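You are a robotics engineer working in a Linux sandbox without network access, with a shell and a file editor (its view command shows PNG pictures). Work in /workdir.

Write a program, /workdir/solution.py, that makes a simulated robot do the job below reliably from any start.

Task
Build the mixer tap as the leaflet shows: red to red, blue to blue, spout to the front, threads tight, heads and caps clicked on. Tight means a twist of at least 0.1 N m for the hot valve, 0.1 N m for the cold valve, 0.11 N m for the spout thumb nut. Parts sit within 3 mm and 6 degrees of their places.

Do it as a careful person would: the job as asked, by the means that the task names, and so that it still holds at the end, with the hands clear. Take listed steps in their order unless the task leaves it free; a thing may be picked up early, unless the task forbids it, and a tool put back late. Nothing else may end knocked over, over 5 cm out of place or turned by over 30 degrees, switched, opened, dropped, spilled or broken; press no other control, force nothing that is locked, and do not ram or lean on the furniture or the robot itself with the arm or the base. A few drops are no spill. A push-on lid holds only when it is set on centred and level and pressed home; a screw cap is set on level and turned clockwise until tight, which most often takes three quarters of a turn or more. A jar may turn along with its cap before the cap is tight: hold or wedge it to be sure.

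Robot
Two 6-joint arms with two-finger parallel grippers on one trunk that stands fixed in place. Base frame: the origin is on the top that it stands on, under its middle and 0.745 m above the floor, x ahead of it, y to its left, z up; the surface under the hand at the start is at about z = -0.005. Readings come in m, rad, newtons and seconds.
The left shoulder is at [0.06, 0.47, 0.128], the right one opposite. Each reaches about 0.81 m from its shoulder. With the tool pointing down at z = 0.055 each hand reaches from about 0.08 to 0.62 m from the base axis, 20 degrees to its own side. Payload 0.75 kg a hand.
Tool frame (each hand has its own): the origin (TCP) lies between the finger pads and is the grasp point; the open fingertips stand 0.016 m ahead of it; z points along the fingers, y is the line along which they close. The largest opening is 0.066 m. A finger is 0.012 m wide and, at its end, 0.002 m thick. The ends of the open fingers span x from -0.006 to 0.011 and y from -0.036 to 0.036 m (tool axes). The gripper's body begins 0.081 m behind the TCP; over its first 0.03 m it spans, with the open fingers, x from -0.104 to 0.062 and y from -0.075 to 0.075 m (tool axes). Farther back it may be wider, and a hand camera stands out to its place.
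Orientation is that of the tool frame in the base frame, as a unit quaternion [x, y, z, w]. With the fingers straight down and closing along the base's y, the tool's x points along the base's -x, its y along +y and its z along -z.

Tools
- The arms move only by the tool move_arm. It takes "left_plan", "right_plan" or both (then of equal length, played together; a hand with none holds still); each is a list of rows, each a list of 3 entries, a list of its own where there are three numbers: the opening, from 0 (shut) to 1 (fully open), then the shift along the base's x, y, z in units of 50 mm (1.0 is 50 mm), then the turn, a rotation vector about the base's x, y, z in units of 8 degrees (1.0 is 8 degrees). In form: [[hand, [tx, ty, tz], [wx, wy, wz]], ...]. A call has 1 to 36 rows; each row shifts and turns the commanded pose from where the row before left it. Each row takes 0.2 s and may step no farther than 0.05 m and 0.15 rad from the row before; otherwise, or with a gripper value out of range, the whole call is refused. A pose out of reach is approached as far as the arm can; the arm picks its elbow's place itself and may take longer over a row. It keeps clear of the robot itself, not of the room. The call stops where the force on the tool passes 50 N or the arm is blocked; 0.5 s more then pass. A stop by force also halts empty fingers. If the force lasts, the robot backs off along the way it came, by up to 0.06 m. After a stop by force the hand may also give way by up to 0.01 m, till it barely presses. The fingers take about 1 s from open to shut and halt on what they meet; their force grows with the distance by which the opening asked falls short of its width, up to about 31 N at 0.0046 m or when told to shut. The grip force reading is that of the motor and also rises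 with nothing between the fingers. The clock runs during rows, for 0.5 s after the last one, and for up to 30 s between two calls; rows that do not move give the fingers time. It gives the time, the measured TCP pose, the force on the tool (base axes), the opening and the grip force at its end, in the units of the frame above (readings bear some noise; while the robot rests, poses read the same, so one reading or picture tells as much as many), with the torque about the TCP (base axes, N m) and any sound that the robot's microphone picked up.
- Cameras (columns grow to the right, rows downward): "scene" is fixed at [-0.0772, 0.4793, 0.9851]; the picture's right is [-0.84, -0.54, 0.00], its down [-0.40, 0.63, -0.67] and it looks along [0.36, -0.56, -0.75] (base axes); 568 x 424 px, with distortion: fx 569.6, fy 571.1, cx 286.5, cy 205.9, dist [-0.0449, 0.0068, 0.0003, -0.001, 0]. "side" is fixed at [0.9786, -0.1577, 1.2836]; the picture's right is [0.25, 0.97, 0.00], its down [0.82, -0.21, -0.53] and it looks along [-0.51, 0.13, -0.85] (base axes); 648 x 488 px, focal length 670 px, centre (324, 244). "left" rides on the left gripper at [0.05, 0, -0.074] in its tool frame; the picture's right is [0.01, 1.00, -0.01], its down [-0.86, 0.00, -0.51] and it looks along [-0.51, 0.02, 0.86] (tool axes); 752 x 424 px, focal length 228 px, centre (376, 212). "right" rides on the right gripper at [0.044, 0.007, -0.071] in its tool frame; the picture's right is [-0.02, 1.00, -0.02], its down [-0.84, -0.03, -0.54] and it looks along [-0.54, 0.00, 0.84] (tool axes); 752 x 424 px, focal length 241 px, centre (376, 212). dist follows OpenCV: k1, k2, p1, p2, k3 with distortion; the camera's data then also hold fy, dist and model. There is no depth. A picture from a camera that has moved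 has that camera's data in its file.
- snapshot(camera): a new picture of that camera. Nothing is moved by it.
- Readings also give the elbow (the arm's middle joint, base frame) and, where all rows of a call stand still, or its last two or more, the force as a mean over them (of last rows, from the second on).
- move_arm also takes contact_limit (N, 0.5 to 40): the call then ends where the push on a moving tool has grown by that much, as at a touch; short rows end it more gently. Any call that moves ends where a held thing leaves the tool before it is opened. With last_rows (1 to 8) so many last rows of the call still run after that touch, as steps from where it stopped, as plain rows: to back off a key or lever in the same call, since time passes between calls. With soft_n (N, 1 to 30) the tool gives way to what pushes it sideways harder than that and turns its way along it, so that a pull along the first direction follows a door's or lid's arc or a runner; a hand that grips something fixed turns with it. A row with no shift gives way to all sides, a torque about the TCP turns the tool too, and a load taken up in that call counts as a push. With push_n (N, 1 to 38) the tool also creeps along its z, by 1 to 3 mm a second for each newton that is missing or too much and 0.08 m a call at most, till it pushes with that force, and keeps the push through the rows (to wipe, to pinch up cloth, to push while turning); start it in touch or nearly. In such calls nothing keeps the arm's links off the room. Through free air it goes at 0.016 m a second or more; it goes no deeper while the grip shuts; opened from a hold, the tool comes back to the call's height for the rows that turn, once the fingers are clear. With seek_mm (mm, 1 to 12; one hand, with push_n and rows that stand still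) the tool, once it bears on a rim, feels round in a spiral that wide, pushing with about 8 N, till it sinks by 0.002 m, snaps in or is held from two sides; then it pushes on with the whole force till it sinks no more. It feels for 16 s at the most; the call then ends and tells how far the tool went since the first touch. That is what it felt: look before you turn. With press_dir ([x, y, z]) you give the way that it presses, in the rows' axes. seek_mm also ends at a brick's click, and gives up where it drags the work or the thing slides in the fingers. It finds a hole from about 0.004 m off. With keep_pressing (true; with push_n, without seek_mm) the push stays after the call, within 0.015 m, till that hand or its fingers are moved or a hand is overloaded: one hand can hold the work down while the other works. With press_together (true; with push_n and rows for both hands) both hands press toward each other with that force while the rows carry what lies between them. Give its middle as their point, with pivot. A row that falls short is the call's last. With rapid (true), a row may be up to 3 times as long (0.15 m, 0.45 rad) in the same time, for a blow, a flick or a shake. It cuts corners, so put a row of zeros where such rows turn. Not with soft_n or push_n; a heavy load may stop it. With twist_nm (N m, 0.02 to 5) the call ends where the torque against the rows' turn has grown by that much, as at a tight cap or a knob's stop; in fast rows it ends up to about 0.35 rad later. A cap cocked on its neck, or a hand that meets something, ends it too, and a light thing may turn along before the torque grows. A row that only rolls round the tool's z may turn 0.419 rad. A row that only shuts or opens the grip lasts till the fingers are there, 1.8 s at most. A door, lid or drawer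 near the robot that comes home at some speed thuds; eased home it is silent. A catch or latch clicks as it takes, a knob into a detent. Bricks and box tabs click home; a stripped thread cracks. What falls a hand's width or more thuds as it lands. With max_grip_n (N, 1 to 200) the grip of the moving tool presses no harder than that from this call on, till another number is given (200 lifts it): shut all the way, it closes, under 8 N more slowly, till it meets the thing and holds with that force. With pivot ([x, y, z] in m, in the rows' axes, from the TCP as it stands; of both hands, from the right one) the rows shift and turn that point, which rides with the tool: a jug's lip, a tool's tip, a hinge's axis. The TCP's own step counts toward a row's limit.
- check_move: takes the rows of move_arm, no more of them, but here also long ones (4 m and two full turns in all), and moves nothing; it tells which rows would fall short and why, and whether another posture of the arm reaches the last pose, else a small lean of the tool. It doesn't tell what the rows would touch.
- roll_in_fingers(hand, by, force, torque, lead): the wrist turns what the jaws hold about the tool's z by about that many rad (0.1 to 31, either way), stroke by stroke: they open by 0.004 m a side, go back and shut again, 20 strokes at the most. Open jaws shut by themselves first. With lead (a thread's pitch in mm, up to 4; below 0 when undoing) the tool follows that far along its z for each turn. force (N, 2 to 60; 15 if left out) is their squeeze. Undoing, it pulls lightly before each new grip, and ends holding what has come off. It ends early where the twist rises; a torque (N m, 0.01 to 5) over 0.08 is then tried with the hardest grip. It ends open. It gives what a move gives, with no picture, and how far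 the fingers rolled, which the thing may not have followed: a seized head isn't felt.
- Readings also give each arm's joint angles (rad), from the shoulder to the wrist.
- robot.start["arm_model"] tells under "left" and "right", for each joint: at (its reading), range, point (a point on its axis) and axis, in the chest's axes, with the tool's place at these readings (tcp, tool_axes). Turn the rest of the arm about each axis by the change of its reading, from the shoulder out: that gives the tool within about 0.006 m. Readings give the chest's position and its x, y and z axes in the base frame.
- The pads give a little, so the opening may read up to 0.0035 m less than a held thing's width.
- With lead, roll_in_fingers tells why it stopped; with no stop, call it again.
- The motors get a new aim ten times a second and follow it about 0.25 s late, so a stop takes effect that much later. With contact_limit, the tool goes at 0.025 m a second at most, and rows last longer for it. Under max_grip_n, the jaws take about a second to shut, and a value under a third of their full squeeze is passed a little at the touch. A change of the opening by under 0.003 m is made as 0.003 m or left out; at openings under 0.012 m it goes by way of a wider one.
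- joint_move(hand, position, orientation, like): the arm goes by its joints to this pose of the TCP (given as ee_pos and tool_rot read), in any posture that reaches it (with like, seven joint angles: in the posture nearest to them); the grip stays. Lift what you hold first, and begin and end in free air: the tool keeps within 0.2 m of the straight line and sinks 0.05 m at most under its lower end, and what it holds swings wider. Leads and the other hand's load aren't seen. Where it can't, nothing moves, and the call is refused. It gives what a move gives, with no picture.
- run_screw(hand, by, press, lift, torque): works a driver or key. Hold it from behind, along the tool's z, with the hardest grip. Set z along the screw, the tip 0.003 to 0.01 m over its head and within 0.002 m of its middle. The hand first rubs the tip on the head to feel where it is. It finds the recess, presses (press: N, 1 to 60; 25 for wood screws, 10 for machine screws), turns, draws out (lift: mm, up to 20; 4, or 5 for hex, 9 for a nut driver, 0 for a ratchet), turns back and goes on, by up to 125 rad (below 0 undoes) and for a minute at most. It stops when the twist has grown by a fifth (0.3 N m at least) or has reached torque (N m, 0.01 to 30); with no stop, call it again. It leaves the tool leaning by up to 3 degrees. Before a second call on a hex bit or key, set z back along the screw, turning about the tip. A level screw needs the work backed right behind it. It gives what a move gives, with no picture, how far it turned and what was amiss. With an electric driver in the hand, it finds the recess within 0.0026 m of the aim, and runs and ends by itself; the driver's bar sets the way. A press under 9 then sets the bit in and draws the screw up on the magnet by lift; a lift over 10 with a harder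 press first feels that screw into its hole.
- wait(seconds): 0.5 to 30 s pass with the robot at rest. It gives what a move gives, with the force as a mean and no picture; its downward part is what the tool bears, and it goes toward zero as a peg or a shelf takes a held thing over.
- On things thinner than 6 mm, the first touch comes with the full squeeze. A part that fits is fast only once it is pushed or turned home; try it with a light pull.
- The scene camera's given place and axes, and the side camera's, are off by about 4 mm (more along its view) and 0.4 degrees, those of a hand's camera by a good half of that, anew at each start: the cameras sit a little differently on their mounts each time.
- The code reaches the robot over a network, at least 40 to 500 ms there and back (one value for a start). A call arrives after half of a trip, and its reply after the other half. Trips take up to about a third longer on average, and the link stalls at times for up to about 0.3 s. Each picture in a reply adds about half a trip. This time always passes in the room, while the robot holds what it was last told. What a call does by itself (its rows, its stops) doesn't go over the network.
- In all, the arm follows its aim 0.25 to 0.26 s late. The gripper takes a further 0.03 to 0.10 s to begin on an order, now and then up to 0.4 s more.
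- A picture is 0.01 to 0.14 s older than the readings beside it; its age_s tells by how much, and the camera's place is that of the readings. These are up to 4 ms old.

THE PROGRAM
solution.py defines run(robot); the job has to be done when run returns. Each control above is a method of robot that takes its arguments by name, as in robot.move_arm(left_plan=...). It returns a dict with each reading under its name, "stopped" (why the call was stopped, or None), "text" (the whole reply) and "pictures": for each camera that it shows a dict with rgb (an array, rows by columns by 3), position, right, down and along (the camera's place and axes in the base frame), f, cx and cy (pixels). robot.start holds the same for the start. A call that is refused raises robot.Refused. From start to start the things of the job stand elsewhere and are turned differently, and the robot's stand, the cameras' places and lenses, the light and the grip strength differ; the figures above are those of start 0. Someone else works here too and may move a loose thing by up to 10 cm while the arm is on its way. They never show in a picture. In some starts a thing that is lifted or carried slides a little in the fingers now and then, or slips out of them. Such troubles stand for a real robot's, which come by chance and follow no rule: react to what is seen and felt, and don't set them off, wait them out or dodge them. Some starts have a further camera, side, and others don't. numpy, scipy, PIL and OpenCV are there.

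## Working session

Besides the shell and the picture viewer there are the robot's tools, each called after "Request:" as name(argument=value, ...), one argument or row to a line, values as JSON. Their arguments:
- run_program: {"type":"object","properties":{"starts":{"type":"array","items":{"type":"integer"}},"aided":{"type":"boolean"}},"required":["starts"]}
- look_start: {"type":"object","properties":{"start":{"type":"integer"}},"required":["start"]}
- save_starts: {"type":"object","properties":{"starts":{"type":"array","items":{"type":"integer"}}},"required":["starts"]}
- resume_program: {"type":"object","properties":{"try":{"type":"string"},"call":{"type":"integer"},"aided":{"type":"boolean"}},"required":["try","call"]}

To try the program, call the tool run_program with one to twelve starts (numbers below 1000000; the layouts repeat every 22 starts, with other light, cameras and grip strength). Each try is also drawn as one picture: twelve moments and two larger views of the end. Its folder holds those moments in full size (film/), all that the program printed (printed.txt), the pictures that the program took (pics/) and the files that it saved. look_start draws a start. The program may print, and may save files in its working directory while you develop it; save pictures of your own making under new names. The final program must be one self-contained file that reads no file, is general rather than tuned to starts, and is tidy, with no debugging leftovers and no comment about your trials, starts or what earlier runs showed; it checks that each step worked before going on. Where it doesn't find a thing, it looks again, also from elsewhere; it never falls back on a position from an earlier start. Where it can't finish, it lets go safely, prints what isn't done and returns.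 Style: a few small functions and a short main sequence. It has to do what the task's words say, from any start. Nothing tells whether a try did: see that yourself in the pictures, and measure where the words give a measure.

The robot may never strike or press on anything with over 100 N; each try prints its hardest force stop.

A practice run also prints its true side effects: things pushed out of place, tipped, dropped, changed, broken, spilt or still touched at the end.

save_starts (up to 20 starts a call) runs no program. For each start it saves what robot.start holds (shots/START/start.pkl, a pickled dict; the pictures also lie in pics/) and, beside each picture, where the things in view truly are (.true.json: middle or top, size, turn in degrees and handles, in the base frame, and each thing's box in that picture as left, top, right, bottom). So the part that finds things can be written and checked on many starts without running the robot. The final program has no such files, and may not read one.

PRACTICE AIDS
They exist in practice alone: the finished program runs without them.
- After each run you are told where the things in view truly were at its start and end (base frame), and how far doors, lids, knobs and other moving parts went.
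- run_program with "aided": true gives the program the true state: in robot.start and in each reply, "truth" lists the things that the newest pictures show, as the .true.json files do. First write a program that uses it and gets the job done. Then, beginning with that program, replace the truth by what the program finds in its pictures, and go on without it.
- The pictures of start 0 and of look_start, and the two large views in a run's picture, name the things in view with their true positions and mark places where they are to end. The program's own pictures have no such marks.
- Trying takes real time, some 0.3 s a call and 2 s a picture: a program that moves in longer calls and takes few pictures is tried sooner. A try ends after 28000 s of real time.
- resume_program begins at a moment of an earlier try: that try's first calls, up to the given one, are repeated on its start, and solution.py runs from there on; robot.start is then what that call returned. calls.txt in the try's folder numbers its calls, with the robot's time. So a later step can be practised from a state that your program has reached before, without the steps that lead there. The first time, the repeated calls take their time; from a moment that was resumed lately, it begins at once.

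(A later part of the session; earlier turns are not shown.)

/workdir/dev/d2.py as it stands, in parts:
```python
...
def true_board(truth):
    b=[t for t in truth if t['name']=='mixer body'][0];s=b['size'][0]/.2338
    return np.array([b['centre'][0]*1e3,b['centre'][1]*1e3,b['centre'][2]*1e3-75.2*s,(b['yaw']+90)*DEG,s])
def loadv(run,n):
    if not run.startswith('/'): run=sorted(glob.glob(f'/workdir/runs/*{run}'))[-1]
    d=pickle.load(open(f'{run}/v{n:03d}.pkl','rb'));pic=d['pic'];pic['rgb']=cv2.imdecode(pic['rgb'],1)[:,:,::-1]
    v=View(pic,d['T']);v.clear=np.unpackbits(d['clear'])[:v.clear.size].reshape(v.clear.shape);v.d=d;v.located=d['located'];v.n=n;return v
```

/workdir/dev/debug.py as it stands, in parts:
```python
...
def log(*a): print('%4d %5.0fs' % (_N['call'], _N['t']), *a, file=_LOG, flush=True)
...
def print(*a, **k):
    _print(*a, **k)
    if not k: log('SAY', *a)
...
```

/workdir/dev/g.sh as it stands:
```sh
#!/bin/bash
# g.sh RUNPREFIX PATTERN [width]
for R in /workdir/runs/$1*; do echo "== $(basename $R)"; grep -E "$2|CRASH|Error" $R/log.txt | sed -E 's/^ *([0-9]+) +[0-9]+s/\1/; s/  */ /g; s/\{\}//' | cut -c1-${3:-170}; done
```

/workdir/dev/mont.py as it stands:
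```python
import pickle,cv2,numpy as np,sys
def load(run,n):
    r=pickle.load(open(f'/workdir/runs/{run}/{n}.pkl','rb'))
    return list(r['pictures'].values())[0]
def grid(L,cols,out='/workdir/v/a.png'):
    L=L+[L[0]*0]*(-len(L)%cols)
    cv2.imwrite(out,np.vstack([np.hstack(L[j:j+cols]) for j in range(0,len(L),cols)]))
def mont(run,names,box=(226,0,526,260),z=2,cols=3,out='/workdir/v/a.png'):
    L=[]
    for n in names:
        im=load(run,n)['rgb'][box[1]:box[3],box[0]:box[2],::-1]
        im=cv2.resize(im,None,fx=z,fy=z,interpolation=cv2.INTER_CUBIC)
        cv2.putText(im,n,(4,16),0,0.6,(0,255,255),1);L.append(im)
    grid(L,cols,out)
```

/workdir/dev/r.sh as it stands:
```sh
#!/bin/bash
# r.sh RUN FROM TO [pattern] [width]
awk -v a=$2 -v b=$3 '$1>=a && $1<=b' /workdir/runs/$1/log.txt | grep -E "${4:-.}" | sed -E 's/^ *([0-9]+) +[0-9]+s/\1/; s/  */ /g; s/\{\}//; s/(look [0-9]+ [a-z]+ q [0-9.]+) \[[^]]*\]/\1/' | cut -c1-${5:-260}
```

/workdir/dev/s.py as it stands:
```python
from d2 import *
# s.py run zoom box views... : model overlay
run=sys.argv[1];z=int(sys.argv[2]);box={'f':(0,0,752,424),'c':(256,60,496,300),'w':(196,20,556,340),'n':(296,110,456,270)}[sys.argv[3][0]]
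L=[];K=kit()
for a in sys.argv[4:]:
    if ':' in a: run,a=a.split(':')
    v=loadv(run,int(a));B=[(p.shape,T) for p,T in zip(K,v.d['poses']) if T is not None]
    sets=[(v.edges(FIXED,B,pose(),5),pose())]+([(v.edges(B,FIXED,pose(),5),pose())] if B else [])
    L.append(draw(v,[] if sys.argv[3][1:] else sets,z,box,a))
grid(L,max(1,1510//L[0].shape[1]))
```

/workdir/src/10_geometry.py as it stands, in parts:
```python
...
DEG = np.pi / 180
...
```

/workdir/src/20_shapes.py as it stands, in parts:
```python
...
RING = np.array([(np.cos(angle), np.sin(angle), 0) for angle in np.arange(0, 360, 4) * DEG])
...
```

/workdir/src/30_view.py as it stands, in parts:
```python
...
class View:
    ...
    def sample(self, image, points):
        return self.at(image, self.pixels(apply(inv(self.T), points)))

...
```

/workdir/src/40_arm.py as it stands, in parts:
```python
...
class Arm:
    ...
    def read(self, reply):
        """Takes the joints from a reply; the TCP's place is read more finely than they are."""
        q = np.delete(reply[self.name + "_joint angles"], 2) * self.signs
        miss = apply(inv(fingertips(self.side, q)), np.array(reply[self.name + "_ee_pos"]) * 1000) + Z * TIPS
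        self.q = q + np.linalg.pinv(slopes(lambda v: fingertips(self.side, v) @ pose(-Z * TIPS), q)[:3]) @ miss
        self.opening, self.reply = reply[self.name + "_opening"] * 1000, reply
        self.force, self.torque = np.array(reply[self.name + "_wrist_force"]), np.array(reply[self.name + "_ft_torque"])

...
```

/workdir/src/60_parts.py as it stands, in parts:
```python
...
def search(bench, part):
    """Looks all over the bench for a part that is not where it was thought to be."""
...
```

View /workdir/v/a.png

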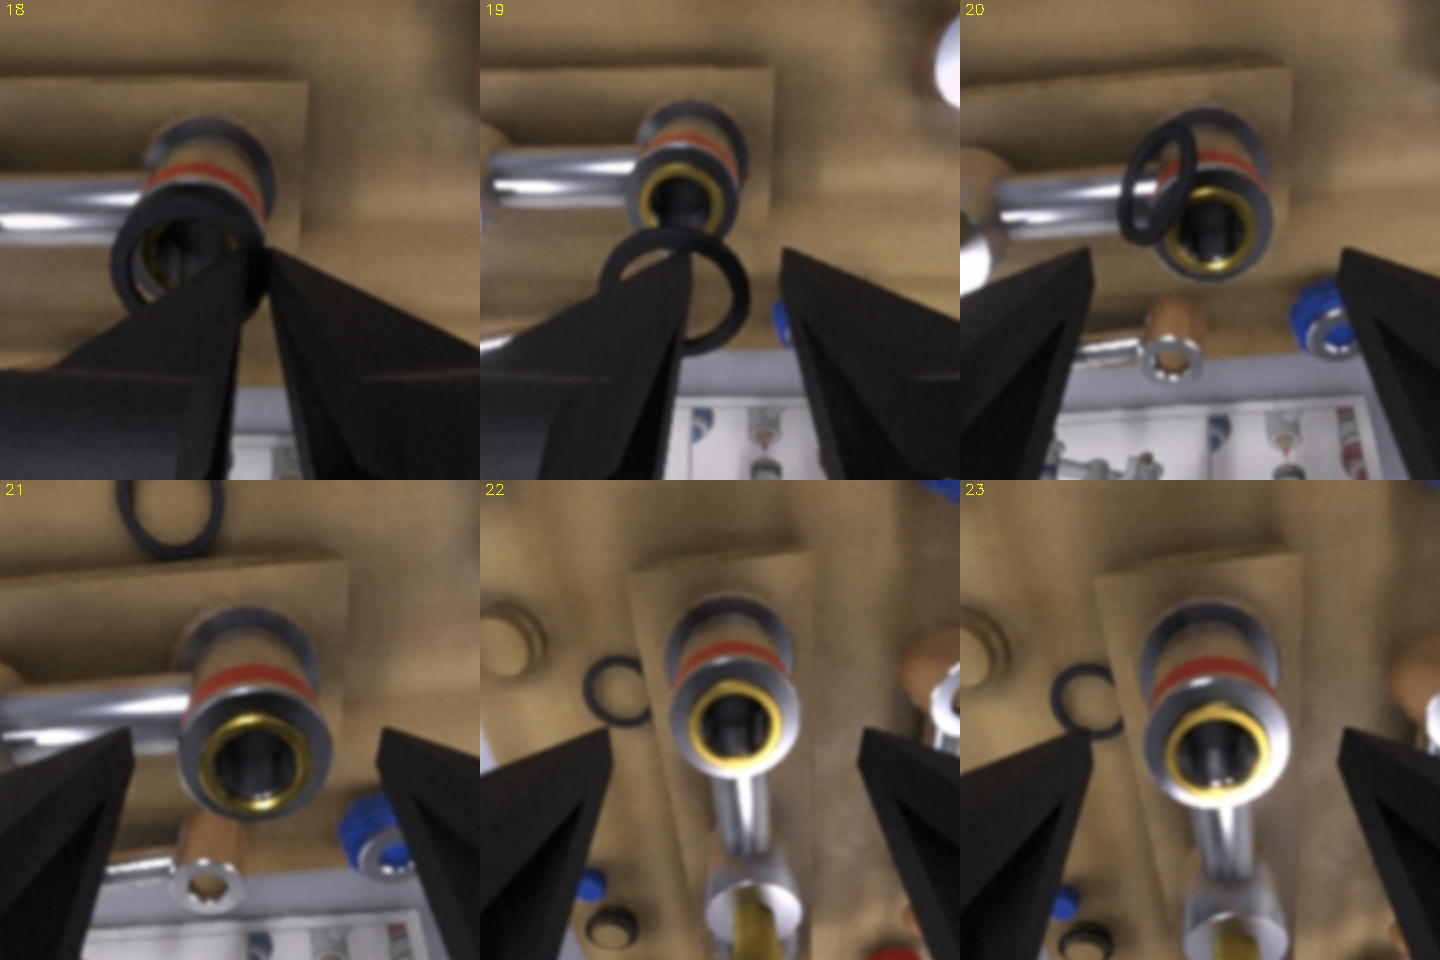

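```bash
cd /workdir/runs && ls | sed 's/_.*//' | uniq -c | tail -22 | tr '\n' ' '; echo; cat 0[34]*/log.txt | grep SAY | sed -E 's/.*SAY (hot |cold )?//' | sort | uniq -c | sort -rn | head -40; grep -l "spout: it" 0*/log.txt; for r in 04[0-8]*; do grep -E "PRESS (hot|cold) seal" $r/log.txt | awk '{printf "%s ", $6}'; done; echo; cd ../dev; ./g.sh 048_start43 'spout' 200 | head -30
```

```text
      1 027       1 028       1 029       2 030       3 031       1 032       2 033       2 034       1 035       1 036       1 037       3 038       6 039       6 040       2 041       1 042       6 043       6 044       6 045       1 046       6 047       6 048 
     38 seal: the fingers missed it
     27 The tap is built.
     18 valve: the fingers missed it
     17 valve: it is not on its thread
     14 thumb nut: it is not where it should be
     14 seal: no hand can get at it
     13 seal: it is not where it should be
     11 valve: it is not where it should be
     11 spout: the fingers missed it
      9 spout: no hand can get at it
      8 thumb nut: the fingers missed it
      7 head: it is nowhere to be seen
      6 valve: it is nowhere to be seen
      4 valve: it does not go in
      4 head: it does not go in
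      4 cap: the fingers missed it
      4 Not done: spout, thumb nut
      3 spout: it is not where it should be
      3 head: it is not where it should be
      3 Not done: cold valve, hot shroud, cold shroud, hot head, cold head, hot cap, cold cap, bearing, spout, thumb nut
      2 spout: it does not go in
      2 seal: it is not down on the port
      2 cap: it does not go in
      2 Not fitted: cold seal, hot valve, cold valve, hot shroud, cold shroud, hot head, cold head, hot cap, cold cap, bearing, spout, thumb nut, spout
      2 Not done: hot valve, cold valve, hot shroud, cold shroud, hot head, cold head, hot cap, cold cap, bearing, spout, thumb nut
      1 valve: it left the fingers
      1 thumb nut: it left the fingers
      1 thumb nut: it is not on its thread
      1 spout: stopped in row 7 (right hand): the force on the tool passed its limit at 61 N (the readings are from after the stop); the commanded pose is now the measured one
      1 spout: it left the fingers
      1 shroud: it is not where it should be
      1 seal: stopped in row 2 (right hand): the force on the tool passed its limit at 50 N (the readings are from after the stop); the commanded pose is now the measured one
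      1 seal: it left the fingers
      1 head: it left the fingers
      1 head: it did not click home
      1 cap: it is not where it should be
      1 Not fitted: spout
      1 Not fitted: hot seal, cold seal, hot valve, cold valve, hot shroud, cold shroud, hot head, cold head, hot cap, cold cap, bearing, spout, thumb nut, spout
      1 Not done: cold seal, hot valve, cold valve, hot shroud, cold shroud, hot head, cold head, hot cap, cold cap, bearing, spout, thumb nut
      1 Not done: cold head, hot cap, cold cap, bearing, spout, thumb nut
039_start15/log.txt
043_start16/log.txt
048_start42/log.txt
1.7 0.0 0.3 -0.1 0.4 -0.4 0.1 0.0 0.9 0.6 0.7 0.6 -0.6 0.3 -0.0 0.4 0.4 0.1 -0.5 -0.5 -0.2 1.3 0.3 0.4 -0.1 0.5 0.6 0.1 -0.2 0.2 0.0 -0.1 -0.8 3.1 1.0 0.0 1.8 -0.0 -0.0 -0.2 0.2 0.5 -0.5 -0.0 0.1 0.0 0.8 -0.2 0.5 0.1 -0.3 -0.4 -0.0 -0.1 0.7 0.9 0.6 0.4 0.1 -0.6 -0.0 -0.4 0.6 0.2 0.6 0.3 -0.2 -0.6 -0.6 0.6 -2.3 -0.6 
== 048_start43
1277 PLAN spout [100.0 64.0 0.6 lean 2.0 to -90] cost 14.2 2.3 9.2 2.5 2.4 2.8 2.3 2.9 1.5 2.9 1.3 3.1 1.2 3.3 1.1 3.7 1.2 2.1 1.2 1.9 3.3 2.0 11.3 2.0 2.3 2.0 1.8 2.2 1.7 2.6 4.5 2.9 1.4 2.8 1.4 2.4 
1285 sight [100.0 64.0 0.6 lean 2.0 to -90] -> [100.6 65.0 0.8 lean 2.0 to -90] q 0.63 spout
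1287 sight [100.6 65.0 0.8 lean 2.0 to -90] -> [100.4 65.2 0.3 lean 2.0 to -91] q 0.74 spout
1320 sight [-239.6 34.8 -3.2 lean 12.6 to 91] -> [-238.5 34.1 -10.0 lean 17.6 to 91] q 0.70 spout
1320 TRUE spout [-251.1 110.7 8.7] foot -24.1 tilt 13 yaw -89
1320 PLAN spout [-238.5 34.1 -10.0 lean 17.6 to 91] cost 2.2 right hand [2.0 0.0 -16.6 lean 10.0 to 180] q [1.4 0.9 0.8 0. 1.9 0.4] to [0.0 0.0 94.6 lean 0.0 to 0] 0.9s
1327 sight [-238.5 34.1 -10.0 lean 17.6 to 91] -> [-236.0 35.0 -9.2 lean 12.3 to 97] q 0.62 spout
1329 sight [-236.0 35.0 -9.2 lean 12.3 to 97] -> [-237.4 35.0 -8.4 lean 12.5 to 90] q 0.60 spout
1367 sight [0.6 0.7 95.1 lean 1.8 to -118] -> [-0.3 0.9 93.7 lean 0.9 to -119] q 0.63 spout
1367 TRUE spout [-69.4 2.9 125.1] foot 92.3 tilt 2 yaw -2
1373 TRUE spout [-69.4 2.9 125.1] foot 92.3 tilt 2 yaw -2
1373 DONE spout
1373 FINAL spout [-69.4 2.9 125.1] foot 92.3 tilt 2 yaw -2
1736 TRUE spout [-25.8 65.5 125.1] foot 92.3 tilt 2 yaw -68
1767 TRUE spout [-69.6 -0. 125.1] foot 92.3 tilt 2 yaw 0
1767 DONE spout
1767 FINAL spout [-69.6 -0. 125.1] foot 92.3 tilt 2 yaw 0
```

```bash
cd /workdir/dev && cat > t64.py <<'E'
from d2 import *
import re
for run in sorted(glob.glob('/workdir/runs/04[03-8]_*')):
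    L=open(run+'/log.txt').read().split('\n');out=[]
    for name,y in(('hot',90),('cold',-90)):
        idx=[i for i,l in enumerate(L) if 'DONE %s seal'%name in l]
        if not idx: continue
        ns=[int(m.group(1)) for l in L[:idx[0]] for m in [re.search(r'look (\d+)',l)] if m][-6:]
        row=[]
        for n in ns:
            try: v=loadv(run,n)
            except FileNotFoundError: continue
            g=v.rgb.mean(2);P=RING*16.4+(0,y,97.5);ok=v.sample(v.clear,P)>0
            s=v.sample(g,P)[ok];ref=np.median(g[v.clear==0]);wood=np.median(g[v.clear>0])
            row.append('%3.0f/%2.0f'%(np.percentile(s,80),np.percentile(s,20)) if len(s) else '-')
        out.append(' '.join(row)+' f%2.0f w%3.0f'%(ref,wood))
    print(run[-11:],' | '.join(out))
E
python3 t64.py
```

```text
/040_start1  44/35  39/30  52/43  46/37  49/47  46/38 f37 w122 |  46/23  38/17  51/41  45/29  50/42  43/25 f38 w108
040_start11  35/32  32/27  51/45  38/28  46/43  37/29 f31 w111 |  30/23  32/22  35/29  30/21  48/43  38/34 f36 w131
040_start12  36/23  27/19  36/26  34/18  40/33  38/23 f28 w108 |  44/31  37/26  39/32  30/23  43/38  37/27 f31 w108
040_start14  47/38  39/28  55/44  45/35  54/48  50/33 f38 w150
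040_start15  41/36  41/35  43/34  40/29  52/44  45/30 f40 w131 |  39/31  31/25  46/40  41/33  51/47  44/29 f40 w151
040_start17  40/31  32/24  42/36  36/30  50/47  44/35 f38 w147 |  42/22  45/28  57/47  45/35  64/57  60/37 f50 w192
043_start11  37/30  35/29  42/37  38/29  45/42  39/31 f31 w112 |  34/26  32/22  38/35  37/25  43/39  40/27 f39 w140
043_start12  34/28  27/21  42/36  32/24  38/32  31/13 f25 w101 |  39/34  37/28  37/31  30/23  41/35  39/31 f32 w110
043_start13  34/29  33/26  43/36  38/29  39/35  35/30 f28 w117 |  35/26  31/17  28/20  23/18  37/30  35/15 f29 w114
043_start14  52/46  42/36  54/50  50/39  58/54  55/39 f38 w149 |  48/45  46/38  51/41  45/37  57/52  48/40 f37 w132
043_start16  34/27  34/27  35/30  32/21  44/41  44/36 f32 w 99 |  37/33  26/22  40/33  36/28  46/40  43/33 f43 w127
/043_start8  31/21  24/18  37/29  31/23  38/34  33/24 f25 w100 |  54/50  49/36  48/41  43/30  52/49  51/43 f44 w161
044_start11  56/23  41/16  40/31  36/21  43/40  42/35 f34 w119 |  37/30  36/25  39/35  33/24  44/41  39/29 f37 w135
044_start13  38/34  35/29  46/37  34/28  41/37  38/32 f29 w120 |  36/34  33/28  28/20  27/18  37/33  38/28 f31 w120
044_start16  35/30  35/28  35/29  31/21  39/36  41/33 f30 w 95 |  34/29  31/23  41/34  34/27  44/40  38/29 f41 w122
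044_start19  33/26  29/22  36/32  34/27  42/40  40/36 f37 w136 |  38/30  37/26  33/28  28/20  45/41  40/34 f36 w141
044_start20  35/29  31/22  38/29  33/26  39/33  32/18 f27 w 88 |  51/40  43/30  40/34  34/28  46/41  43/33 f36 w110
/044_start8  32/26  23/18  37/35  32/25  37/35  37/31 f26 w104 |  53/41  52/35  46/37  38/29  54/50  53/43 f45 w163
045_start20  36/31  31/22  37/33  35/26  35/29  32/17 f27 w 89 |  47/37  39/27  40/35  35/29  48/44  44/35 f38 w116
045_start22  41/30  34/27  44/39  34/28  45/43  42/33 f24 w114 |  51/31  62/31  33/28  31/21  35/30  32/24 f24 w102
045_start24  31/24  22/16  34/29  33/26  36/33  36/26 f33 w112 |  28/20  32/18  30/25  30/21  43/40  37/30 f34 w107
045_start25  40/27  32/22  46/36  43/29  51/46  35/19 f26 w122 |  40/36  41/33  39/27  30/23  40/37  38/30 f31 w121
045_start26  34/28  27/21  43/39  34/27  39/36  31/23 f24 w 96 |  40/33  39/27  35/30  28/21  39/35  38/32 f31 w108
045_start27  41/35  33/27  47/35  42/27  39/36  46/33 f38 w135 | 113/26 147/28  66/28  71/30  61/31  51/26 f43 w113
046_start27 
047_start22  39/28  31/26  41/39  39/30  44/43  43/34 f24 w111 |  43/40  38/30  38/31  29/21  39/35  40/31 f29 w118
047_start28  48/41  44/39  50/44  49/37  61/58  59/51 f43 w125 |  49/40  46/34  52/43  42/31  56/50  51/37 f42 w128
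047_start29  35/29  33/27  41/32  41/30  41/35  39/29 f28 w107 |  37/26  32/16  42/34  36/26  49/45  42/28 f38 w120
047_start31  41/31  28/23  47/39  39/31  48/42  44/32 f34 w125 |  53/48  48/41  44/32  38/25  56/51  51/43 f36 w140
047_start32  38/33  35/29  45/38  33/26  40/35  42/33 f33 w126 |  46/42  45/38  40/35  33/26  46/42  43/37 f40 w121
047_start37  41/36  39/33  49/44  46/36  48/44  47/36 f37 w135 |  40/29  36/24  42/35  33/29  48/46  44/32 f39 w143
048_start23  33/28  28/23  37/29  31/26  36/33  30/25 f25 w 94 |  39/35  32/26  35/29  31/24  42/33  38/21 f34 w109
048_start39  46/37  34/27  51/42  45/34  45/41  49/41 f37 w144 |  44/24  40/21  44/35  34/26  49/43  44/31 f41 w139
048_start40  39/34  31/25  43/39  39/29  39/37  39/34 f33 w104 |  37/27  33/20  38/32  34/25  34/30  38/29 f31 w111
048_start42  45/31  33/22  49/40  40/31  46/43  39/20 f32 w134 |  51/40  46/31  47/42  32/27  42/38  41/32 f38 w145
048_start43  34/31  32/24  35/29  31/22  42/38  40/26 f37 w139 |  34/28  35/20  41/36  39/30  45/39  42/35 f42 w153
048_start47  68/34  70/47 238/64 242/68 103/48 112/33 f29 w110 |  42/37  36/29  38/27  31/23  40/38  39/33 f29 w112
```

```bash
cd /workdir/dev && ./g.sh 039_start15 '(SAY|TRUE|PLAN|FOUND) spout' 170 | head -14; ./g.sh 043_start16 '(SAY|TRUE|PLAN|FOUND) spout' 170 | head -16; head -12 x3.py x4.py x5.py x6.py; cat t56.py; grep -h "left the tool" ../runs/0[34]*/log.txt | wc -l
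```

```text
== 039_start15
1169 PLAN spout [100.0 64.0 0.6 lean 2.0 to 90] cost 1.2 left hand [2.0 0.0 -16.6 lean 10.0 to 180] q [-1.1 0.8 1. -0. 1.5 0.1] to [0.0 0.0 94.6 lean 0.0 to 0] 0.4s
1219 TRUE spout [-69.6 0.1 125.5] foot 92.5 tilt 2 yaw 0
1685 SAY spout: it is not where it should be
1723 FOUND spout [-108.6 -378.9 3.4 lean 61.4 to -83]
1723 TRUE spout [-27.9 64.5 125.5] foot 92.5 tilt 2 yaw -67
1723 TRUE spout [-27.9 64.5 125.5] foot 92.5 tilt 2 yaw -67
1723 SAY spout: no hand can get at it
1762 FOUND spout [384.9 -298.8 29.5 lean 142.5 to 176]
1762 TRUE spout [-27.9 64.5 125.5] foot 92.5 tilt 2 yaw -67
1762 PLAN spout [384.9 -298.8 29.5 lean 142.5 to 176] cost inf inf 175.2 23.3 167.1 21.1 241.8 55.2 20.4 17.9 20.9 989.2 1273.3 1271.3 inf 1260.4 16.5 19.5 16.9 20.0 1293
1768 TRUE spout [-27.9 64.5 125.5] foot 92.5 tilt 2 yaw -67
1768 SAY spout: it is not where it should be
1805 FOUND spout [151.5 -60.8 2.6 lean 6.4 to -68]
== 043_start16
1200 PLAN spout [100.0 64.0 0.6 lean 2.0 to 90] cost 1.9 left hand [2.0 0.0 -16.6 lean 10.0 to 180] q [-1. 0.8 0.9 0.1 1.5 0.3] to [0.0 0.0 94.6 lean 0.0 to 0] 0.6s
1337 TRUE spout [-68. -1. 163.7] foot 130.9 tilt 10 yaw 0
1337 SAY spout: it does not go in
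1356 PLAN spout [90.1 261.1 0.2 lean 4.7 to 173] cost 1.6 left hand [6.4 0.0 -15.4 lean 20.0 to 180] q [-0.6 0.3 1.9 -0.2 1. -0.9] to [0.0 0.0 94.6 lean 0.0 to 0] 0.6s
1442 TRUE spout [-72.9 0.4 145.8] foot 113.0 tilt 8 yaw 0
1442 PLAN spout [-6.4 0.3 122.6 lean 2.8 to -11] cost 1.0 right hand [2.0 0.0 -16.6 lean 10.0 to 180] q [1. 0.6 0.9 0.2 1.8 1. ] to [0.0 0.0 94.6 lean 0.0 to 0] 0.8s
1598 TRUE spout [-68.9 0. 154.8] foot 122.0 tilt 17 yaw 0
1598 SAY spout: it does not go in
1618 PLAN spout [38.6 -229.3 -0.3 lean 1.6 to -3] cost 1.0 right hand [-2.5 0.0 -17.0 lean 0.0 to 180] q [ 0.6 0.2 2. -0. 1. 0. ] to [0.0 0.0 94.6 lean 0.0 to 0] 0.6s
1623 TRUE spout [ -29.1 -230.1 20.5] foot -12.4 tilt 13 yaw 0
1623 SAY spout: it is not where it should be
1667 FOUND spout [-139.1 -223.1 41.4 lean 160.5 to -80]
1667 TRUE spout [ -29.1 -230.1 20.5] foot -12.4 tilt 13 yaw 0
1667 PLAN spout [-139.1 -223.1 41.4 lean 160.5 to -80] cost inf inf 42.9 31.1 18.1 37.6 14.7 68.2 28.8 528.2 32.1 76.6 27.6 22.2 44.0 21.8 454.0 inf 1258.2 27.6 20.6 52.6
1681 TRUE spout [ -29.1 -230.1 20.5] foot -12.4 tilt 13 yaw 0
==> x3.py <==
def run(robot):
    bench = Bench(robot, kit())
    take_stock(bench)
    for i in (0,1,10,11,12): install(bench,bench.parts[i])
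    part=bench.parts[12]
    arm,T=hover(bench,part,4,-2.2,50); tel(part); tel(bench.parts[11])
    for g in (15,22,200):
        arm.grip(0,max_grip_n=g)
        for _ in range(10): arm.play([arm.aim+np.eye(6)[5]*a for a in (0.07,0.14)])
    withdraw(arm); arm.look(); tel(part); tel(bench.parts[11])

==> x4.py <==
def probe(robot,bench):
    out=[];rng=np.random.default_rng(int(robot.start['left_ee_pos'][0]*1e4));arm=bench.arms[1]
    arm.travel(PARKED)
    while len(out)<150:
        c=np.array([(60,-470,0),(0,0,0)][len(out)%3==0]);a=rng.uniform(-1.2,1.7) if c[0] else rng.uniform(-1.6,0.6);r=rng.uniform(110,220) if c[0] else rng.uniform(70,170)
        T=pose(c+(r*np.cos(a),r*np.sin(a),rng.uniform(0,60)),np.r_[rng.normal(0,.25,2),0])@spin(Z,rng.uniform(-3.14,3.14))@DOWN
        q=joints(-1,T,PARKED)
        if (q<LOWEST).any() or (q>HIGHEST).any() or abs(q[4])<.3: continue
        rows=[];last=fingertips(-1,arm.aim)@pose(-Z*TIPS)
        for v in np.linspace(arm.aim,q,9)[1:]:
            U=fingertips(-1,v)@pose(-Z*TIPS);rows.append([0.5,((U-last)[:3,3]/50).tolist(),(twist(U@inv(last))[3:]/(8*DEG)).tolist()]);last=U
        out.append((q,robot.check_move(right_plan=rows)['text']))

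==> x5.py <==
def run(robot):
    bench = resumed(robot,'040_start14',189); arm=bench.arms[1]; part=bench.parts[1]; arm.read(robot.start)
    arm.look();tel(part)
    arm.grip(0,max_grip_n=200);arm.look();tel(part)
    arm.glide(pose(Z*12)@arm.tool());arm.look();tel(part)
    withdraw(arm);arm.look();tel(part)

==> x6.py <==
def run(robot):
    bench = resumed(robot,'045_start27',224); arm=bench.arms[1]; part=bench.parts[1]; arm.read(robot.start); part.pose=part.seat
    for roll in (-0.8, 0.8, -0.8, 0.8):
        arm, T = hover(bench, part, -2.5, roll, 58)
        arm.look();tel(part)
        arm.grip(35*bench.state[4], max_grip_n=5)
        arm.look();tel(part)
        if arm.opening/bench.state[4]>39.5:
            for _ in range(2):
                arm.inch(Z*2.5, free=False); arm.look();tel(part); log('open', arm.opening, arm.force)
        withdraw(arm);arm.look();tel(part)
from t44 import *
np.set_printoptions(precision=1)
def PA(T): return 'none' if T is None else '[%.1f %.1f %.1f lean %.1f to %.0f]' % (*T[:3, 3], lean(T) / DEG, np.arctan2(T[1, 2], T[0, 2]) / DEG)
import d2;old=plan
def plan(*a):
    r=old(*a);print('%.1f'%r[0],end=' ');return r
d2.plan=plan
b=restore('045_start22',60);V=[loadv('045_start22',n) for n in range(1,11)];b.find_leaflet(V);sort_out(b,V)
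for b,i in ((b,2),(restore('045_start20',757),7)):
    p=b.parts[i];print(PA(p.pose));r=route(b,p);print(r[0].name,PA(DOWN@r[1]),r[2],PA(r[3]),PA(r[0].tool(r[2])@DOWN),distance(apply(r[0].tool(r[2]),gripper(p.gape)),b.obstacles(p)).min())
27
```

```bash
cd /workdir/runs && python3 - <<'E'
import glob,re
for r in sorted(glob.glob('0[34]*')):
    try: L=open(r+'/log.txt').read().split('\n')
    except: continue
    part='';sp=[];ev=[]
    for i,l in enumerate(L):
        m=re.search(r'PLAN ([a-z ]+) \[',l)
        if m: part=m.group(1)
        if 'inspect' in l and part=='spout':
            m=re.search(r'-> \[.*?lean ([\d.]+).*?q [\d.]+ ([\d.]+)',l)
            if m: sp.append('%s(%s)'%m.groups())
        if 'left the tool' in l:
            nx=[x for x in L[i:i+6] if 'inspect' in x or 'SAY' in x or 'grip' in x][:1]
            m=re.search(r'open ([\d.]+)',nx[0]) if nx else None
            ev.append(part+':'+(m.group(1) if m else '?'))
    if sp or ev: print(r,' '.join(sp[:4]),ev[:5])
E
```

```text
030_start4  ['hot seal:?', 'cold seal:?']
030_start5  ['hot seal:?', 'cold seal:?']
031_start0  ['hot seal:?', 'hot seal:?', 'hot seal:?', 'hot seal:?', 'hot seal:?']
031_start4  ['hot seal:?', 'hot seal:?', 'hot seal:?', 'cold seal:?']
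031_start5  ['hot seal:?']
032_start4  [':?']
034_start4  ['cold valve:0.0']
038_start1 10.7(0.60) 7.6(0.54) 7.6(0.53) ['thumb nut:?']
038_start2 8.2(0.59) 6.9(0.64) 6.5(0.66) ['thumb nut:?']
038_start4 21.5(0.64) 18.1(0.58) 17.9(0.61) ['thumb nut:?']
039_start10 14.9(0.62) 13.4(0.63) 13.0(0.59) 12.4(0.58) []
039_start15 11.4(0.39) 9.8(0.64) 9.5(0.62) ['thumb nut:?']
039_start9 14.9(0.51) 12.6(0.68) 12.3(0.68) ['cold seal:0.0']
040_start1 12.1(0.47) 8.7(0.63) 8.2(0.63) []
040_start15 8.8(0.38) 7.7(0.69) 7.5(0.68) []
040_start17 12.1(0.50) 8.6(0.61) 8.1(0.69) []
043_start11 4.0(0.65) 3.4(0.52) 3.3(0.59) ['thumb nut:0.0']
043_start12 14.2(0.62) 13.3(0.66) 13.2(0.66) []
043_start13 4.1(0.64) 3.2(0.65) 3.0(0.65) []
043_start14 12.8(0.58) 11.6(0.67) 10.1(0.66) []
043_start16 13.7(0.58) 14.9(0.53) 15.1(0.54) 14.4(0.61) []
043_start8  ['cold valve:?']
044_start11 0.2(0.60) 6.8(0.58) 6.8(0.59) []
044_start13 0.3(0.65) 0.4(0.73) 0.4(0.74) []
044_start16 9.5(0.51) 9.1(0.56) 9.0(0.45) []
044_start19 20.2(0.41) 20.3(0.44) 20.4(0.46) []
044_start8 20.1(0.50) 20.0(0.61) 20.0(0.57) []
045_start20  ['cold head:0.0']
045_start24 19.8(0.59) 19.6(0.55) 19.6(0.54) []
045_start25 7.8(0.63) 7.5(0.59) 7.4(0.61) []
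045_start26 20.0(0.53) 20.1(0.63) 20.1(0.54) []
045_start27 23.8(0.59) 23.9(0.61) 23.9(0.58) []
047_start22 20.2(0.67) 20.5(0.78) 20.5(0.77) []
047_start28 2.9(0.67) 3.2(0.65) 3.2(0.60) []
047_start29 0.4(0.70) 0.8(0.76) 0.8(0.74) []
047_start31 20.1(0.63) 20.4(0.52) 20.4(0.67) []
047_start32 19.9(0.52) 19.9(0.62) 19.9(0.64) []
047_start37 9.7(0.53) 9.6(0.69) 9.5(0.70) []
048_start23 9.6(0.37) 9.3(0.72) 9.2(0.73) ['cold seal:?']
048_start39 0.7(0.66) 0.6(0.72) 0.5(0.69) []
048_start40 13.5(0.43) 13.6(0.40) 13.6(0.42) []
048_start42 19.6(0.69) 19.6(0.24) 19.6(0.24) ['spout:0.0']
048_start43 29.9(0.63) 29.9(0.65) 29.9(0.65) 8.2(0.69) []
048_start47 10.1(0.72) 10.2(0.65) 10.2(0.65) ['hot valve:0.0']
```

```bash
cd /workdir/dev && ./r.sh 048_start43 480 760 'PLAN|sight|inspect|TRUE|FEEL|SAY|grip|look|sink' 190 | head -48
```

```text
485 PLAN cold valve [-12.5 -329.3 8.4 lean 104.7 to -103] cost 3.9 right hand [23.0 0.0 6.0 lean 90.0 to 180] q [ 0.1 0.2 2.2 0.4 0.8 -1.5] to [0.0 -90.0 88.4 lean 0.0 to 0] 1.1s
491 look 58 right q 0.49 tool [ -19. -358.4 49.6]
491 sight [-12.5 -329.3 8.4 lean 104.7 to -103] -> [-12.5 -329.8 8.3 lean 105.8 to -103] q 0.65 cold valve
493 look 59 right q 0.45 tool [ -16.5 -349.7 17.7]
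493 sight [-12.5 -329.8 8.3 lean 105.8 to -103] -> [-12.4 -330.0 8.6 lean 106.0 to -103] q 0.62 cold valve
499 grip 0.0 {'max_grip_n': 200} -> 29.7 32.7 tool [ -16.6 -350.3 -3.4] scale 1.021
501 look 60 right q 0.53 tool [ -21.4 -339.8 37.5]
501 inspect [23.3 0.1 5.8 lean 89.9 to -180] -> [23.6 0.0 5.1 lean 89.5 to 180] q 0.62 0.64 open 29.7 at [-16.0 -319.1 48.8 lean 105.3 to -105]
506 look 61 right q 0.42 tool [ 2. -84.5 156.9]
506 inspect [23.6 0.0 5.1 lean 89.5 to 180] -> [23.4 -0.1 5.3 lean 89.1 to 180] q 0.64 0.61 open 29.7 at [2.0 -90.1 133.5 lean 0.3 to -103]
511 look 62 right q 0.50 tool [ -0.6 -83.8 126.6]
511 inspect [23.4 -0.1 5.3 lean 89.1 to 180] -> [23.5 -0.1 5.6 lean 89.5 to 180] q 0.50 0.61 open 29.7 at [-0.6 -89.8 103.2 lean 0.4 to 88]
520 sink -0.7 0.2 10.5 | -0.2 0.5 10.7 | -0.1 0.4 10.7
560 FEEL False 40 [ 6.6 -0.7 10.9]
562 look 63 right q 0.50 tool [ 2.5 -84.8 137.9]
562 inspect [23.5 -0.1 5.6 lean 89.5 to 180] -> [23.4 -0.2 5.3 lean 89.4 to 179] q 0.59 0.61 open 29.7 at [2.4 -90.5 114.6 lean 0.3 to 46]
567 look 64 right q 0.52 tool [ -0. -84.2 127.1]
567 inspect [23.4 -0.2 5.3 lean 89.4 to 179] -> [23.4 -0.3 5.6 lean 89.7 to 179] q 0.52 0.61 open 29.7 at [0.1 -90.2 103.8 lean 0.8 to 110]
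580 sink 0.3 0.5 10.8 | 0.2 0.4 10.8 | 0.1 0.1 10.8
620 FEEL False 40 [ 1.8 0.8 10.8]
622 look 65 right q 0.49 tool [ 0.6 -83.5 130.6]
622 inspect [23.4 -0.3 5.6 lean 89.7 to 179] -> [23.3 -0.2 7.0 lean 91.7 to 179] q 0.55 0.52 open 29.7 at [0.5 -91.0 107.5 lean 3.1 to 80]
624 look 66 right q 0.50 tool [ 0.3 -83.2 126.8]
624 inspect [23.3 -0.2 7.0 lean 91.7 to 179] -> [23.2 -0.1 6.5 lean 91.1 to 179] q 0.50 0.61 open 29.7 at [0.3 -89.5 103.5 lean 0.6 to 56]
636 sink -0.2 0.6 10.7 | -0.0 0.5 10.8 | 0.1 0.3 10.9
676 FEEL False 40 [ 4.6 -0.9 10.9]
677 TRUE cold valve [ -0.1 -100. 132.9] foot 103.1 tilt 1 yaw -29
677 SAY cold valve: it does not go in
679 look 67 right q 0.49 tool [ 1.6 -84.1 127.5]
679 inspect [23.2 -0.1 6.5 lean 91.1 to 179] -> [23.4 -0.3 6.4 lean 91.5 to 179] q 0.61 0.59 open 29.7 at [1.1 -90.8 104.2 lean 2.5 to 63]
684 look 68 right q 0.52 tool [-182.4 -220.9 33.5]
684 inspect [23.4 -0.3 6.4 lean 91.5 to 179] -> [23.5 0.1 6.1 lean 91.3 to 180] q 0.62 0.64 open 29.7 at [-165.9 -203.7 38.1 lean 87.5 to -134]
689 look 69 right q 0.47 tool [-187.8 -208.5 4.8]
689 inspect [23.5 0.1 6.1 lean 91.3 to 180] -> [23.4 -0.1 6.4 lean 91.5 to 180] q 0.47 0.61 open 29.7 at [-171.1 -191.6 9.9 lean 88.2 to -135]
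692 sink 0.3 -0.0 0.6
694 grip 45.7  -> 45.6 0.2 tool [-187.8 -207.6 -0.6] scale 1.021
696 look 70 right q 0.41 tool [-187.7 -207.7 40.2]
696 sight [-171.7 -192.0 4.3 lean 88.1 to -135] -> [-179.4 -194.4 8.2 lean 105.3 to -121] q 0.66 cold valve
696 PLAN cold valve [-179.4 -194.4 4.3 lean 105.3 to -121] cost 4.7 right hand [23.0 0.0 6.0 lean 90.0 to 180] q [ 0.9 -0.2 2.6 0.1 0.5 -0.2] to [0.0 -90.0 88.4 lean 0.0 to 0] 0.9s
699 look 71 right q 0.53 tool [-194.1 -221. 47.2]
699 sight [-179.4 -194.4 4.3 lean 105.3 to -121] -> [-178.9 -194.4 8.1 lean 105.2 to -121] q 0.61 cold valve
701 look 72 right q 0.50 tool [-188.5 -211.6 19.7]
701 sight [-178.9 -194.4 8.1 lean 105.2 to -121] -> [-177.7 -194.5 9.0 lean 105.3 to -121] q 0.60 cold valve
707 grip 0.0 {'max_grip_n': 200} -> 29.7 32.7 tool [-187.8 -213. -3.3] scale 1.021
709 look 73 right q 0.49 tool [-188.2 -215.5 40.7]
709 inspect [23.6 -0.0 6.2 lean 90.0 to 180] -> [24.1 0.1 6.3 lean 90.0 to -180] q 0.63 0.62 open 29.7 at [-177.0 -197.0 53.0 lean 105.0 to -121]
714 look 74 right q 0.52 tool [ -2.8 -93.8 154.6]
714 inspect [24.1 0.1 6.3 lean 90.0 to -180] -> [24.1 0.0 6.2 lean 89.3 to -180] q 0.65 0.66 open 29.7 at [-8.3 -90.5 130.6 lean 0.5 to -121]
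```

```bash
cd /workdir/dev && grep -E "look [0-9]+ " ../runs/048_start43/log.txt | awk '{printf "%s%s:%s ", $4, substr($5,1,1), $7}' | cut -c1-1100; cat > t65.py <<'E'
from d2 import *
run=sys.argv[1]
for n in range(int(sys.argv[2]),int(sys.argv[3])):
    d=pickle.load(open('/workdir/runs/%s/v%03d.pkl'%(run,n),'rb'));s=d['state'];o=5 if d['arm']=='left' else 23
    try: tb=true_board(d['truth'])
    except: tb=s[:5]*np.nan
    print(n,d['arm'][0],int(d['located']),'err',((s[:5]-tb)*(1,1,1,57,100)).round(1),'true',(tb*(1,1,1,57,1))[[0,1,3]].round(1),'off',(s[o:o+6]/DEG).round(1),'mount',s[o+12:o+15].round(1))
E
python3 t65.py 048_start43 54 80; python3 s.py 048_start43 1 f 59 61 62 75
```

```text
1l:0.68 2l:0.80 3l:0.78 4l:0.79 5l:0.73 6r:0.72 7r:0.80 8r:0.68 9r:0.67 10r:0.74 11l:0.70 12l:0.76 13l:0.75 14l:0.71 15l:0.58 16l:0.76 17l:0.75 18l:0.77 19l:0.77 20l:0.73 21l:0.74 22l:0.73 23l:0.70 24l:0.79 25l:0.78 26r:0.70 27r:0.60 28r:0.69 29r:0.69 30r:0.72 31r:0.80 32r:0.68 33r:0.73 34r:0.68 35r:0.60 36r:0.61 37r:0.58 38r:0.58 39r:0.70 40r:0.72 41l:0.83 42l:0.89 43l:0.85 44l:0.66 45l:0.65 46l:0.69 47l:0.72 48l:0.75 49l:0.75 50l:0.77 51l:0.76 52l:0.77 53l:0.72 54l:0.72 55l:0.72 56l:0.78 57l:0.77 58r:0.49 59r:0.45 60r:0.53 61r:0.42 62r:0.50 63r:0.50 64r:0.52 65r:0.49 66r:0.50 67r:0.49 68r:0.52 69r:0.47 70r:0.41 71r:0.53 72r:0.50 73r:0.49 74r:0.52 75r:0.62 76r:0.62 77r:0.60 78r:0.58 79r:0.69 80r:0.69 81r:0.70 82r:0.70 83r:0.71 84r:0.71 85r:0.69 86r:0.76 87r:0.79 88l:0.67 89l:0.68 90l:0.66 91l:0.69 92l:0.74 93l:0.76 94r:0.74 95r:0.72 96r:0.64 97r:0.63 98r:0.63 99r:0.71 100l:0.80 101l:0.76 102l:0.74 103l:0.65 104l:0.65 105l:0.70 106l:0.84 107l:0.82 108r:0.77 109r:0.85 110r:0.71 111r:0.71 112r:0.72 113r:0.73 114r:0.80 115r:0.79 116l:0.69 117l:0.83 118l:0.76 119l:0.77 120l:0.78 121l:0.7
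54 l 1 err [-0.8  3.2 -1.   0.9 -0.2] true [381. -25.   4.] off [ 0.2  0.5 -0.1  1.5  2.2 -2.8] mount [-0.4 -2.4  1.6]
55 l 1 err [ 0.2  3.2 -1.   0.9 -0.2] true [380. -25.   4.] off [ 0.2  0.5 -0.1  1.5  2.2 -2.8] mount [-0.4 -2.4  1.6]
56 l 1 err [ 0.2  3.3 -1.   0.9 -0.2] true [380. -25.   4.] off [ 0.2  0.5 -0.1  1.5  2.2 -2.8] mount [-0.4 -2.4  1.6]
57 l 1 err [ 0.3  3.3 -1.   0.9 -0.2] true [380. -25.   4.] off [ 0.2  0.5 -0.1  1.5  2.2 -2.8] mount [-0.5 -2.4  1.6]
58 r 1 err [ 0.2  3.2 -1.   0.9 -0.2] true [380. -25.   4.] off [ 1.7  0.2 -0.1 -2.4 -1.5 -4.9] mount [ 0.5  1.3 -0.5]
59 r 0 err [ 0.2  3.2 -1.   0.9 -0.2] true [380. -25.   4.] off [ 1.7  0.2 -0.1 -2.4 -1.5 -4.9] mount [ 0.5  1.3 -0.5]
60 r 1 err [-0.3 -7.7 -1.   1.3 -0.1] true [380. -25.   4.] off [ 1.7  0.2 -0.  -2.4 -1.5 -4.9] mount [ 0.5  1.3 -0.5]
61 r 0 err [-0.3 -7.7 -1.   1.3 -0.1] true [380. -25.   4.] off [ 1.7  0.2 -0.  -2.4 -1.5 -4.9] mount [ 0.5  1.3 -0.5]
62 r 0 err [-0.3 -7.7 -1.   1.3 -0.1] true [380. -25.   4.] off [ 1.7  0.2 -0.  -2.4 -1.5 -4.9] mount [ 0.5  1.3 -0.5]
63 r 0 err [-1.3 -7.7 -1.   1.3 -0.1] true [381. -25.   4.] off [ 1.7  0.2 -0.  -2.4 -1.5 -4.9] mount [ 0.5  1.3 -0.5]
64 r 0 err [-1.3 -7.7 -1.   1.3 -0.1] true [381. -25.   4.] off [ 1.7  0.2 -0.  -2.4 -1.5 -4.9] mount [ 0.5  1.3 -0.5]
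65 r 0 err [-1.3 -7.7 -1.   1.3 -0.1] true [381. -25.   4.] off [ 1.7  0.2 -0.  -2.4 -1.5 -4.9] mount [ 0.5  1.3 -0.5]
66 r 0 err [-1.3 -7.7 -1.   1.3 -0.1] true [381. -25.   4.] off [ 1.7  0.2 -0.  -2.4 -1.5 -4.9] mount [ 0.5  1.3 -0.5]
67 r 0 err [-1.3 -7.7 -1.   1.3 -0.1] true [381. -25.   4.] off [ 1.7  0.2 -0.  -2.4 -1.5 -4.9] mount [ 0.5  1.3 -0.5]
68 r 1 err [-9.7  0.6 -1.   1.1 -0.1] true [381. -25.   4.] off [ 1.7  0.2  0.  -2.4 -1.5 -4.9] mount [ 0.5  1.3 -0.5]
69 r 0 err [-9.7  0.6 -1.   1.1 -0.1] true [381. -25.   4.] off [ 1.7  0.2  0.  -2.4 -1.5 -4.9] mount [ 0.5  1.3 -0.5]
70 r 0 err [-9.7  0.6 -1.   1.1 -0.1] true [381. -25.   4.] off [ 1.7  0.2  0.  -2.4 -1.5 -4.9] mount [ 0.5  1.3 -0.5]
71 r 1 err [-9.   1.4 -0.9  0.9 -0.1] true [381. -25.   4.] off [ 1.7  0.2 -0.  -2.4 -1.5 -4.9] mount [ 0.5  1.4 -0.5]
72 r 1 err [-9.3  1.4 -1.   0.9 -0.1] true [381. -25.   4.] off [ 1.7  0.2 -0.  -2.3 -1.5 -4.9] mount [ 0.5  1.4 -0.5]
73 r 1 err [-9.1  1.3 -1.   0.8 -0.1] true [381. -25.   4.] off [ 1.7  0.2 -0.  -2.3 -1.5 -4.9] mount [ 0.5  1.4 -0.5]
74 r 1 err [-1.5  4.1 -0.7  1.2 -0.1] true [381. -25.   4.] off [ 1.7  0.2 -0.1 -2.3 -1.5 -4.8] mount [ 0.5  1.4 -0.6]
75 r 1 err [-1.4  4.3 -0.7  1.1 -0.1] true [381. -25.   4.] off [ 1.7  0.2 -0.1 -2.3 -1.5 -4.8] mount [ 0.5  1.4 -0.6]
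76 r 1 err [-1.3  3.3 -0.8  1.  -0.1] true [381. -24.   4.] off [ 1.7  0.2 -0.1 -2.3 -1.5 -4.8] mount [ 0.5  1.4 -0.6]
77 r 1 err [-1.6  3.6 -0.7  0.9 -0.1] true [381. -24.   4.] off [ 1.7  0.3 -0.1 -2.3 -1.5 -4.8] mount [ 0.5  1.4 -0.7]
78 r 1 err [-1.7  3.6 -0.7  0.9 -0.1] true [381. -24.   4.] off [ 1.7  0.3 -0.1 -2.3 -1.5 -4.8] mount [ 0.5  1.4 -0.7]
79 r 1 err [-1.7  3.7 -0.7  0.9 -0.1] true [381. -24.   4.] off [ 1.7  0.3 -0.1 -2.3 -1.5 -4.8] mount [ 0.5  1.4 -0.7]
```

View /workdir/v/a.png

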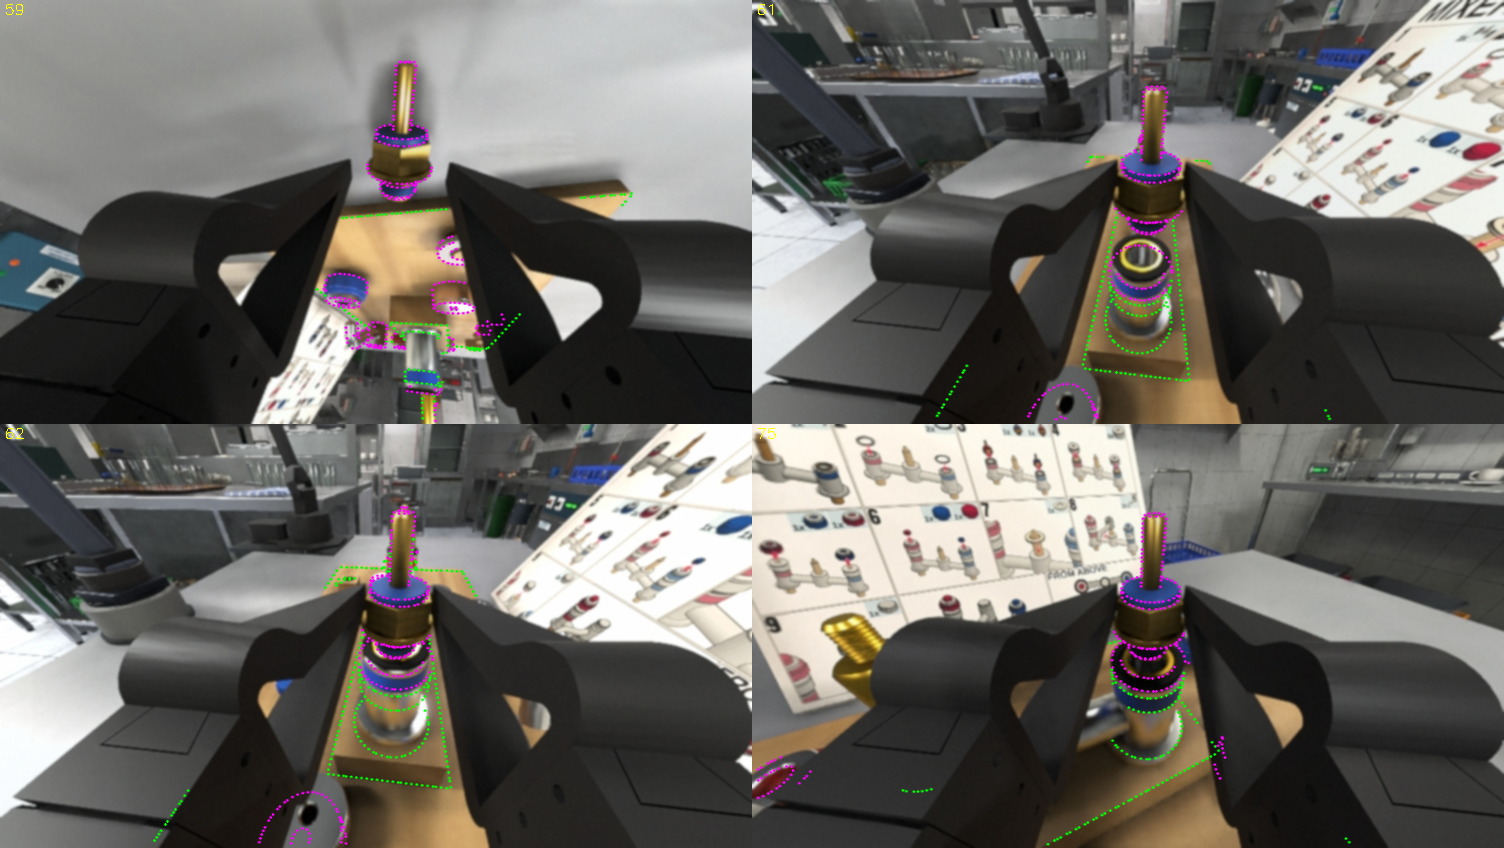

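```bash
cd /workdir/dev && cat t22.py ed.py; ls ../runs/043_start11/v*.pkl | wc -l; df -h /workdir | tail -1; du -sh ../runs; cd ../runs; python3 - <<'E'
import glob,re,collections
for r in sorted(glob.glob('04[3-8]*')):
    q=[float(m) for m in re.findall(r'look \d+ \w+ q ([\d.]+)',open(r+'/log.txt').read())]
    lo=[i+1 for i,x in enumerate(q) if x<0.52]
    if lo: print(r,len(q),lo[:16],end='; ')
E
```

```text
from d2 import *
np.set_printoptions(precision=0)
class Rb: pass
def offline(run,ns):
    r=Rb();r.start=pickle.load(open(run+'/start.pkl','rb'));b=Bench(r,kit());V=[loadv(run,n) for n in ns];b.state=V[-1].d['state'];return b,V
if __name__=='__main__':
  seen=set()
  for run in sorted(glob.glob('/workdir/runs/*'))[::-1]:
    s=run.split('start')[1]
    if s in seen or not glob.glob(run+'/v008.pkl') or not glob.glob(run+'/start.pkl'): continue
    try: b,V=offline(run,range(1,9))
    except Exception as e: continue
    if not V[-1].d['truth'] or V[-1].d['tool'][2,3]<150: continue
    seen.add(s)
    for p in b.parts: p.pose=p.peg
    tr={}
    for v in V:
        try: tb=true_board(v.d['truth'])
        except IndexError: pass
    for v in V:
        for t in v.d['truth']:
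            c=on_board(tb,pose(np.array(t['centre'])*1e3))[:3,3]
            if t['name'].split()[-1] in('shroud','valve','head','cap','nut'): tr[t['name']+('+' if 'shroud' in t['name'] and c[1]>0 else '')]=c
    P=spots(b,V);out=[]
    for n,c in sorted(tr.items()):
        d=norm(P[:,:2]-c[:2],axis=1);out.append('%d:%.0f'%(d.argmin(),d.min()) if d.min()<22 else 'MISS '+n)
    print(s,len(P),*out)
def sub(f,*pairs):
    f='/workdir/'+f; s=open(f).read()
    for a,b in zip(pairs[::2],pairs[1::2]):
        if isinstance(a,tuple):
            i=s.index(a[0]); j=s.index(a[1],i+1) if a[1] else len(s); s=s[:i]+b+s[j:]
        else:
            assert s.count(a)==1,(s.count(a),a); s=s.replace(a,b)
    open(f,'w').write(s)
225
/dev/vda        252G  9.0G   73G  12% /
7.3G	../runs
043_start11 225 [45, 186, 198, 224, 225]; 043_start12 203 [112, 113, 130]; 043_start13 191 [155]; 043_start14 180 [61, 62, 63, 65, 163]; 043_start16 222 [85]; 043_start8 120 [58]; 044_start19 160 [119]; 045_start20 163 [44]; 045_start22 135 [104]; 045_start24 155 [60]; 045_start25 197 [135, 145]; 045_start26 161 [129]; 045_start27 205 [98, 99]; 047_start22 155 [43]; 047_start32 152 [59, 60]; 047_start37 152 [44, 46, 59]; 048_start42 213 [100, 101, 102]; 048_start43 174 [58, 59, 61, 62, 63, 65, 66, 67, 69, 70, 72, 73, 144, 145, 146]; 
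```

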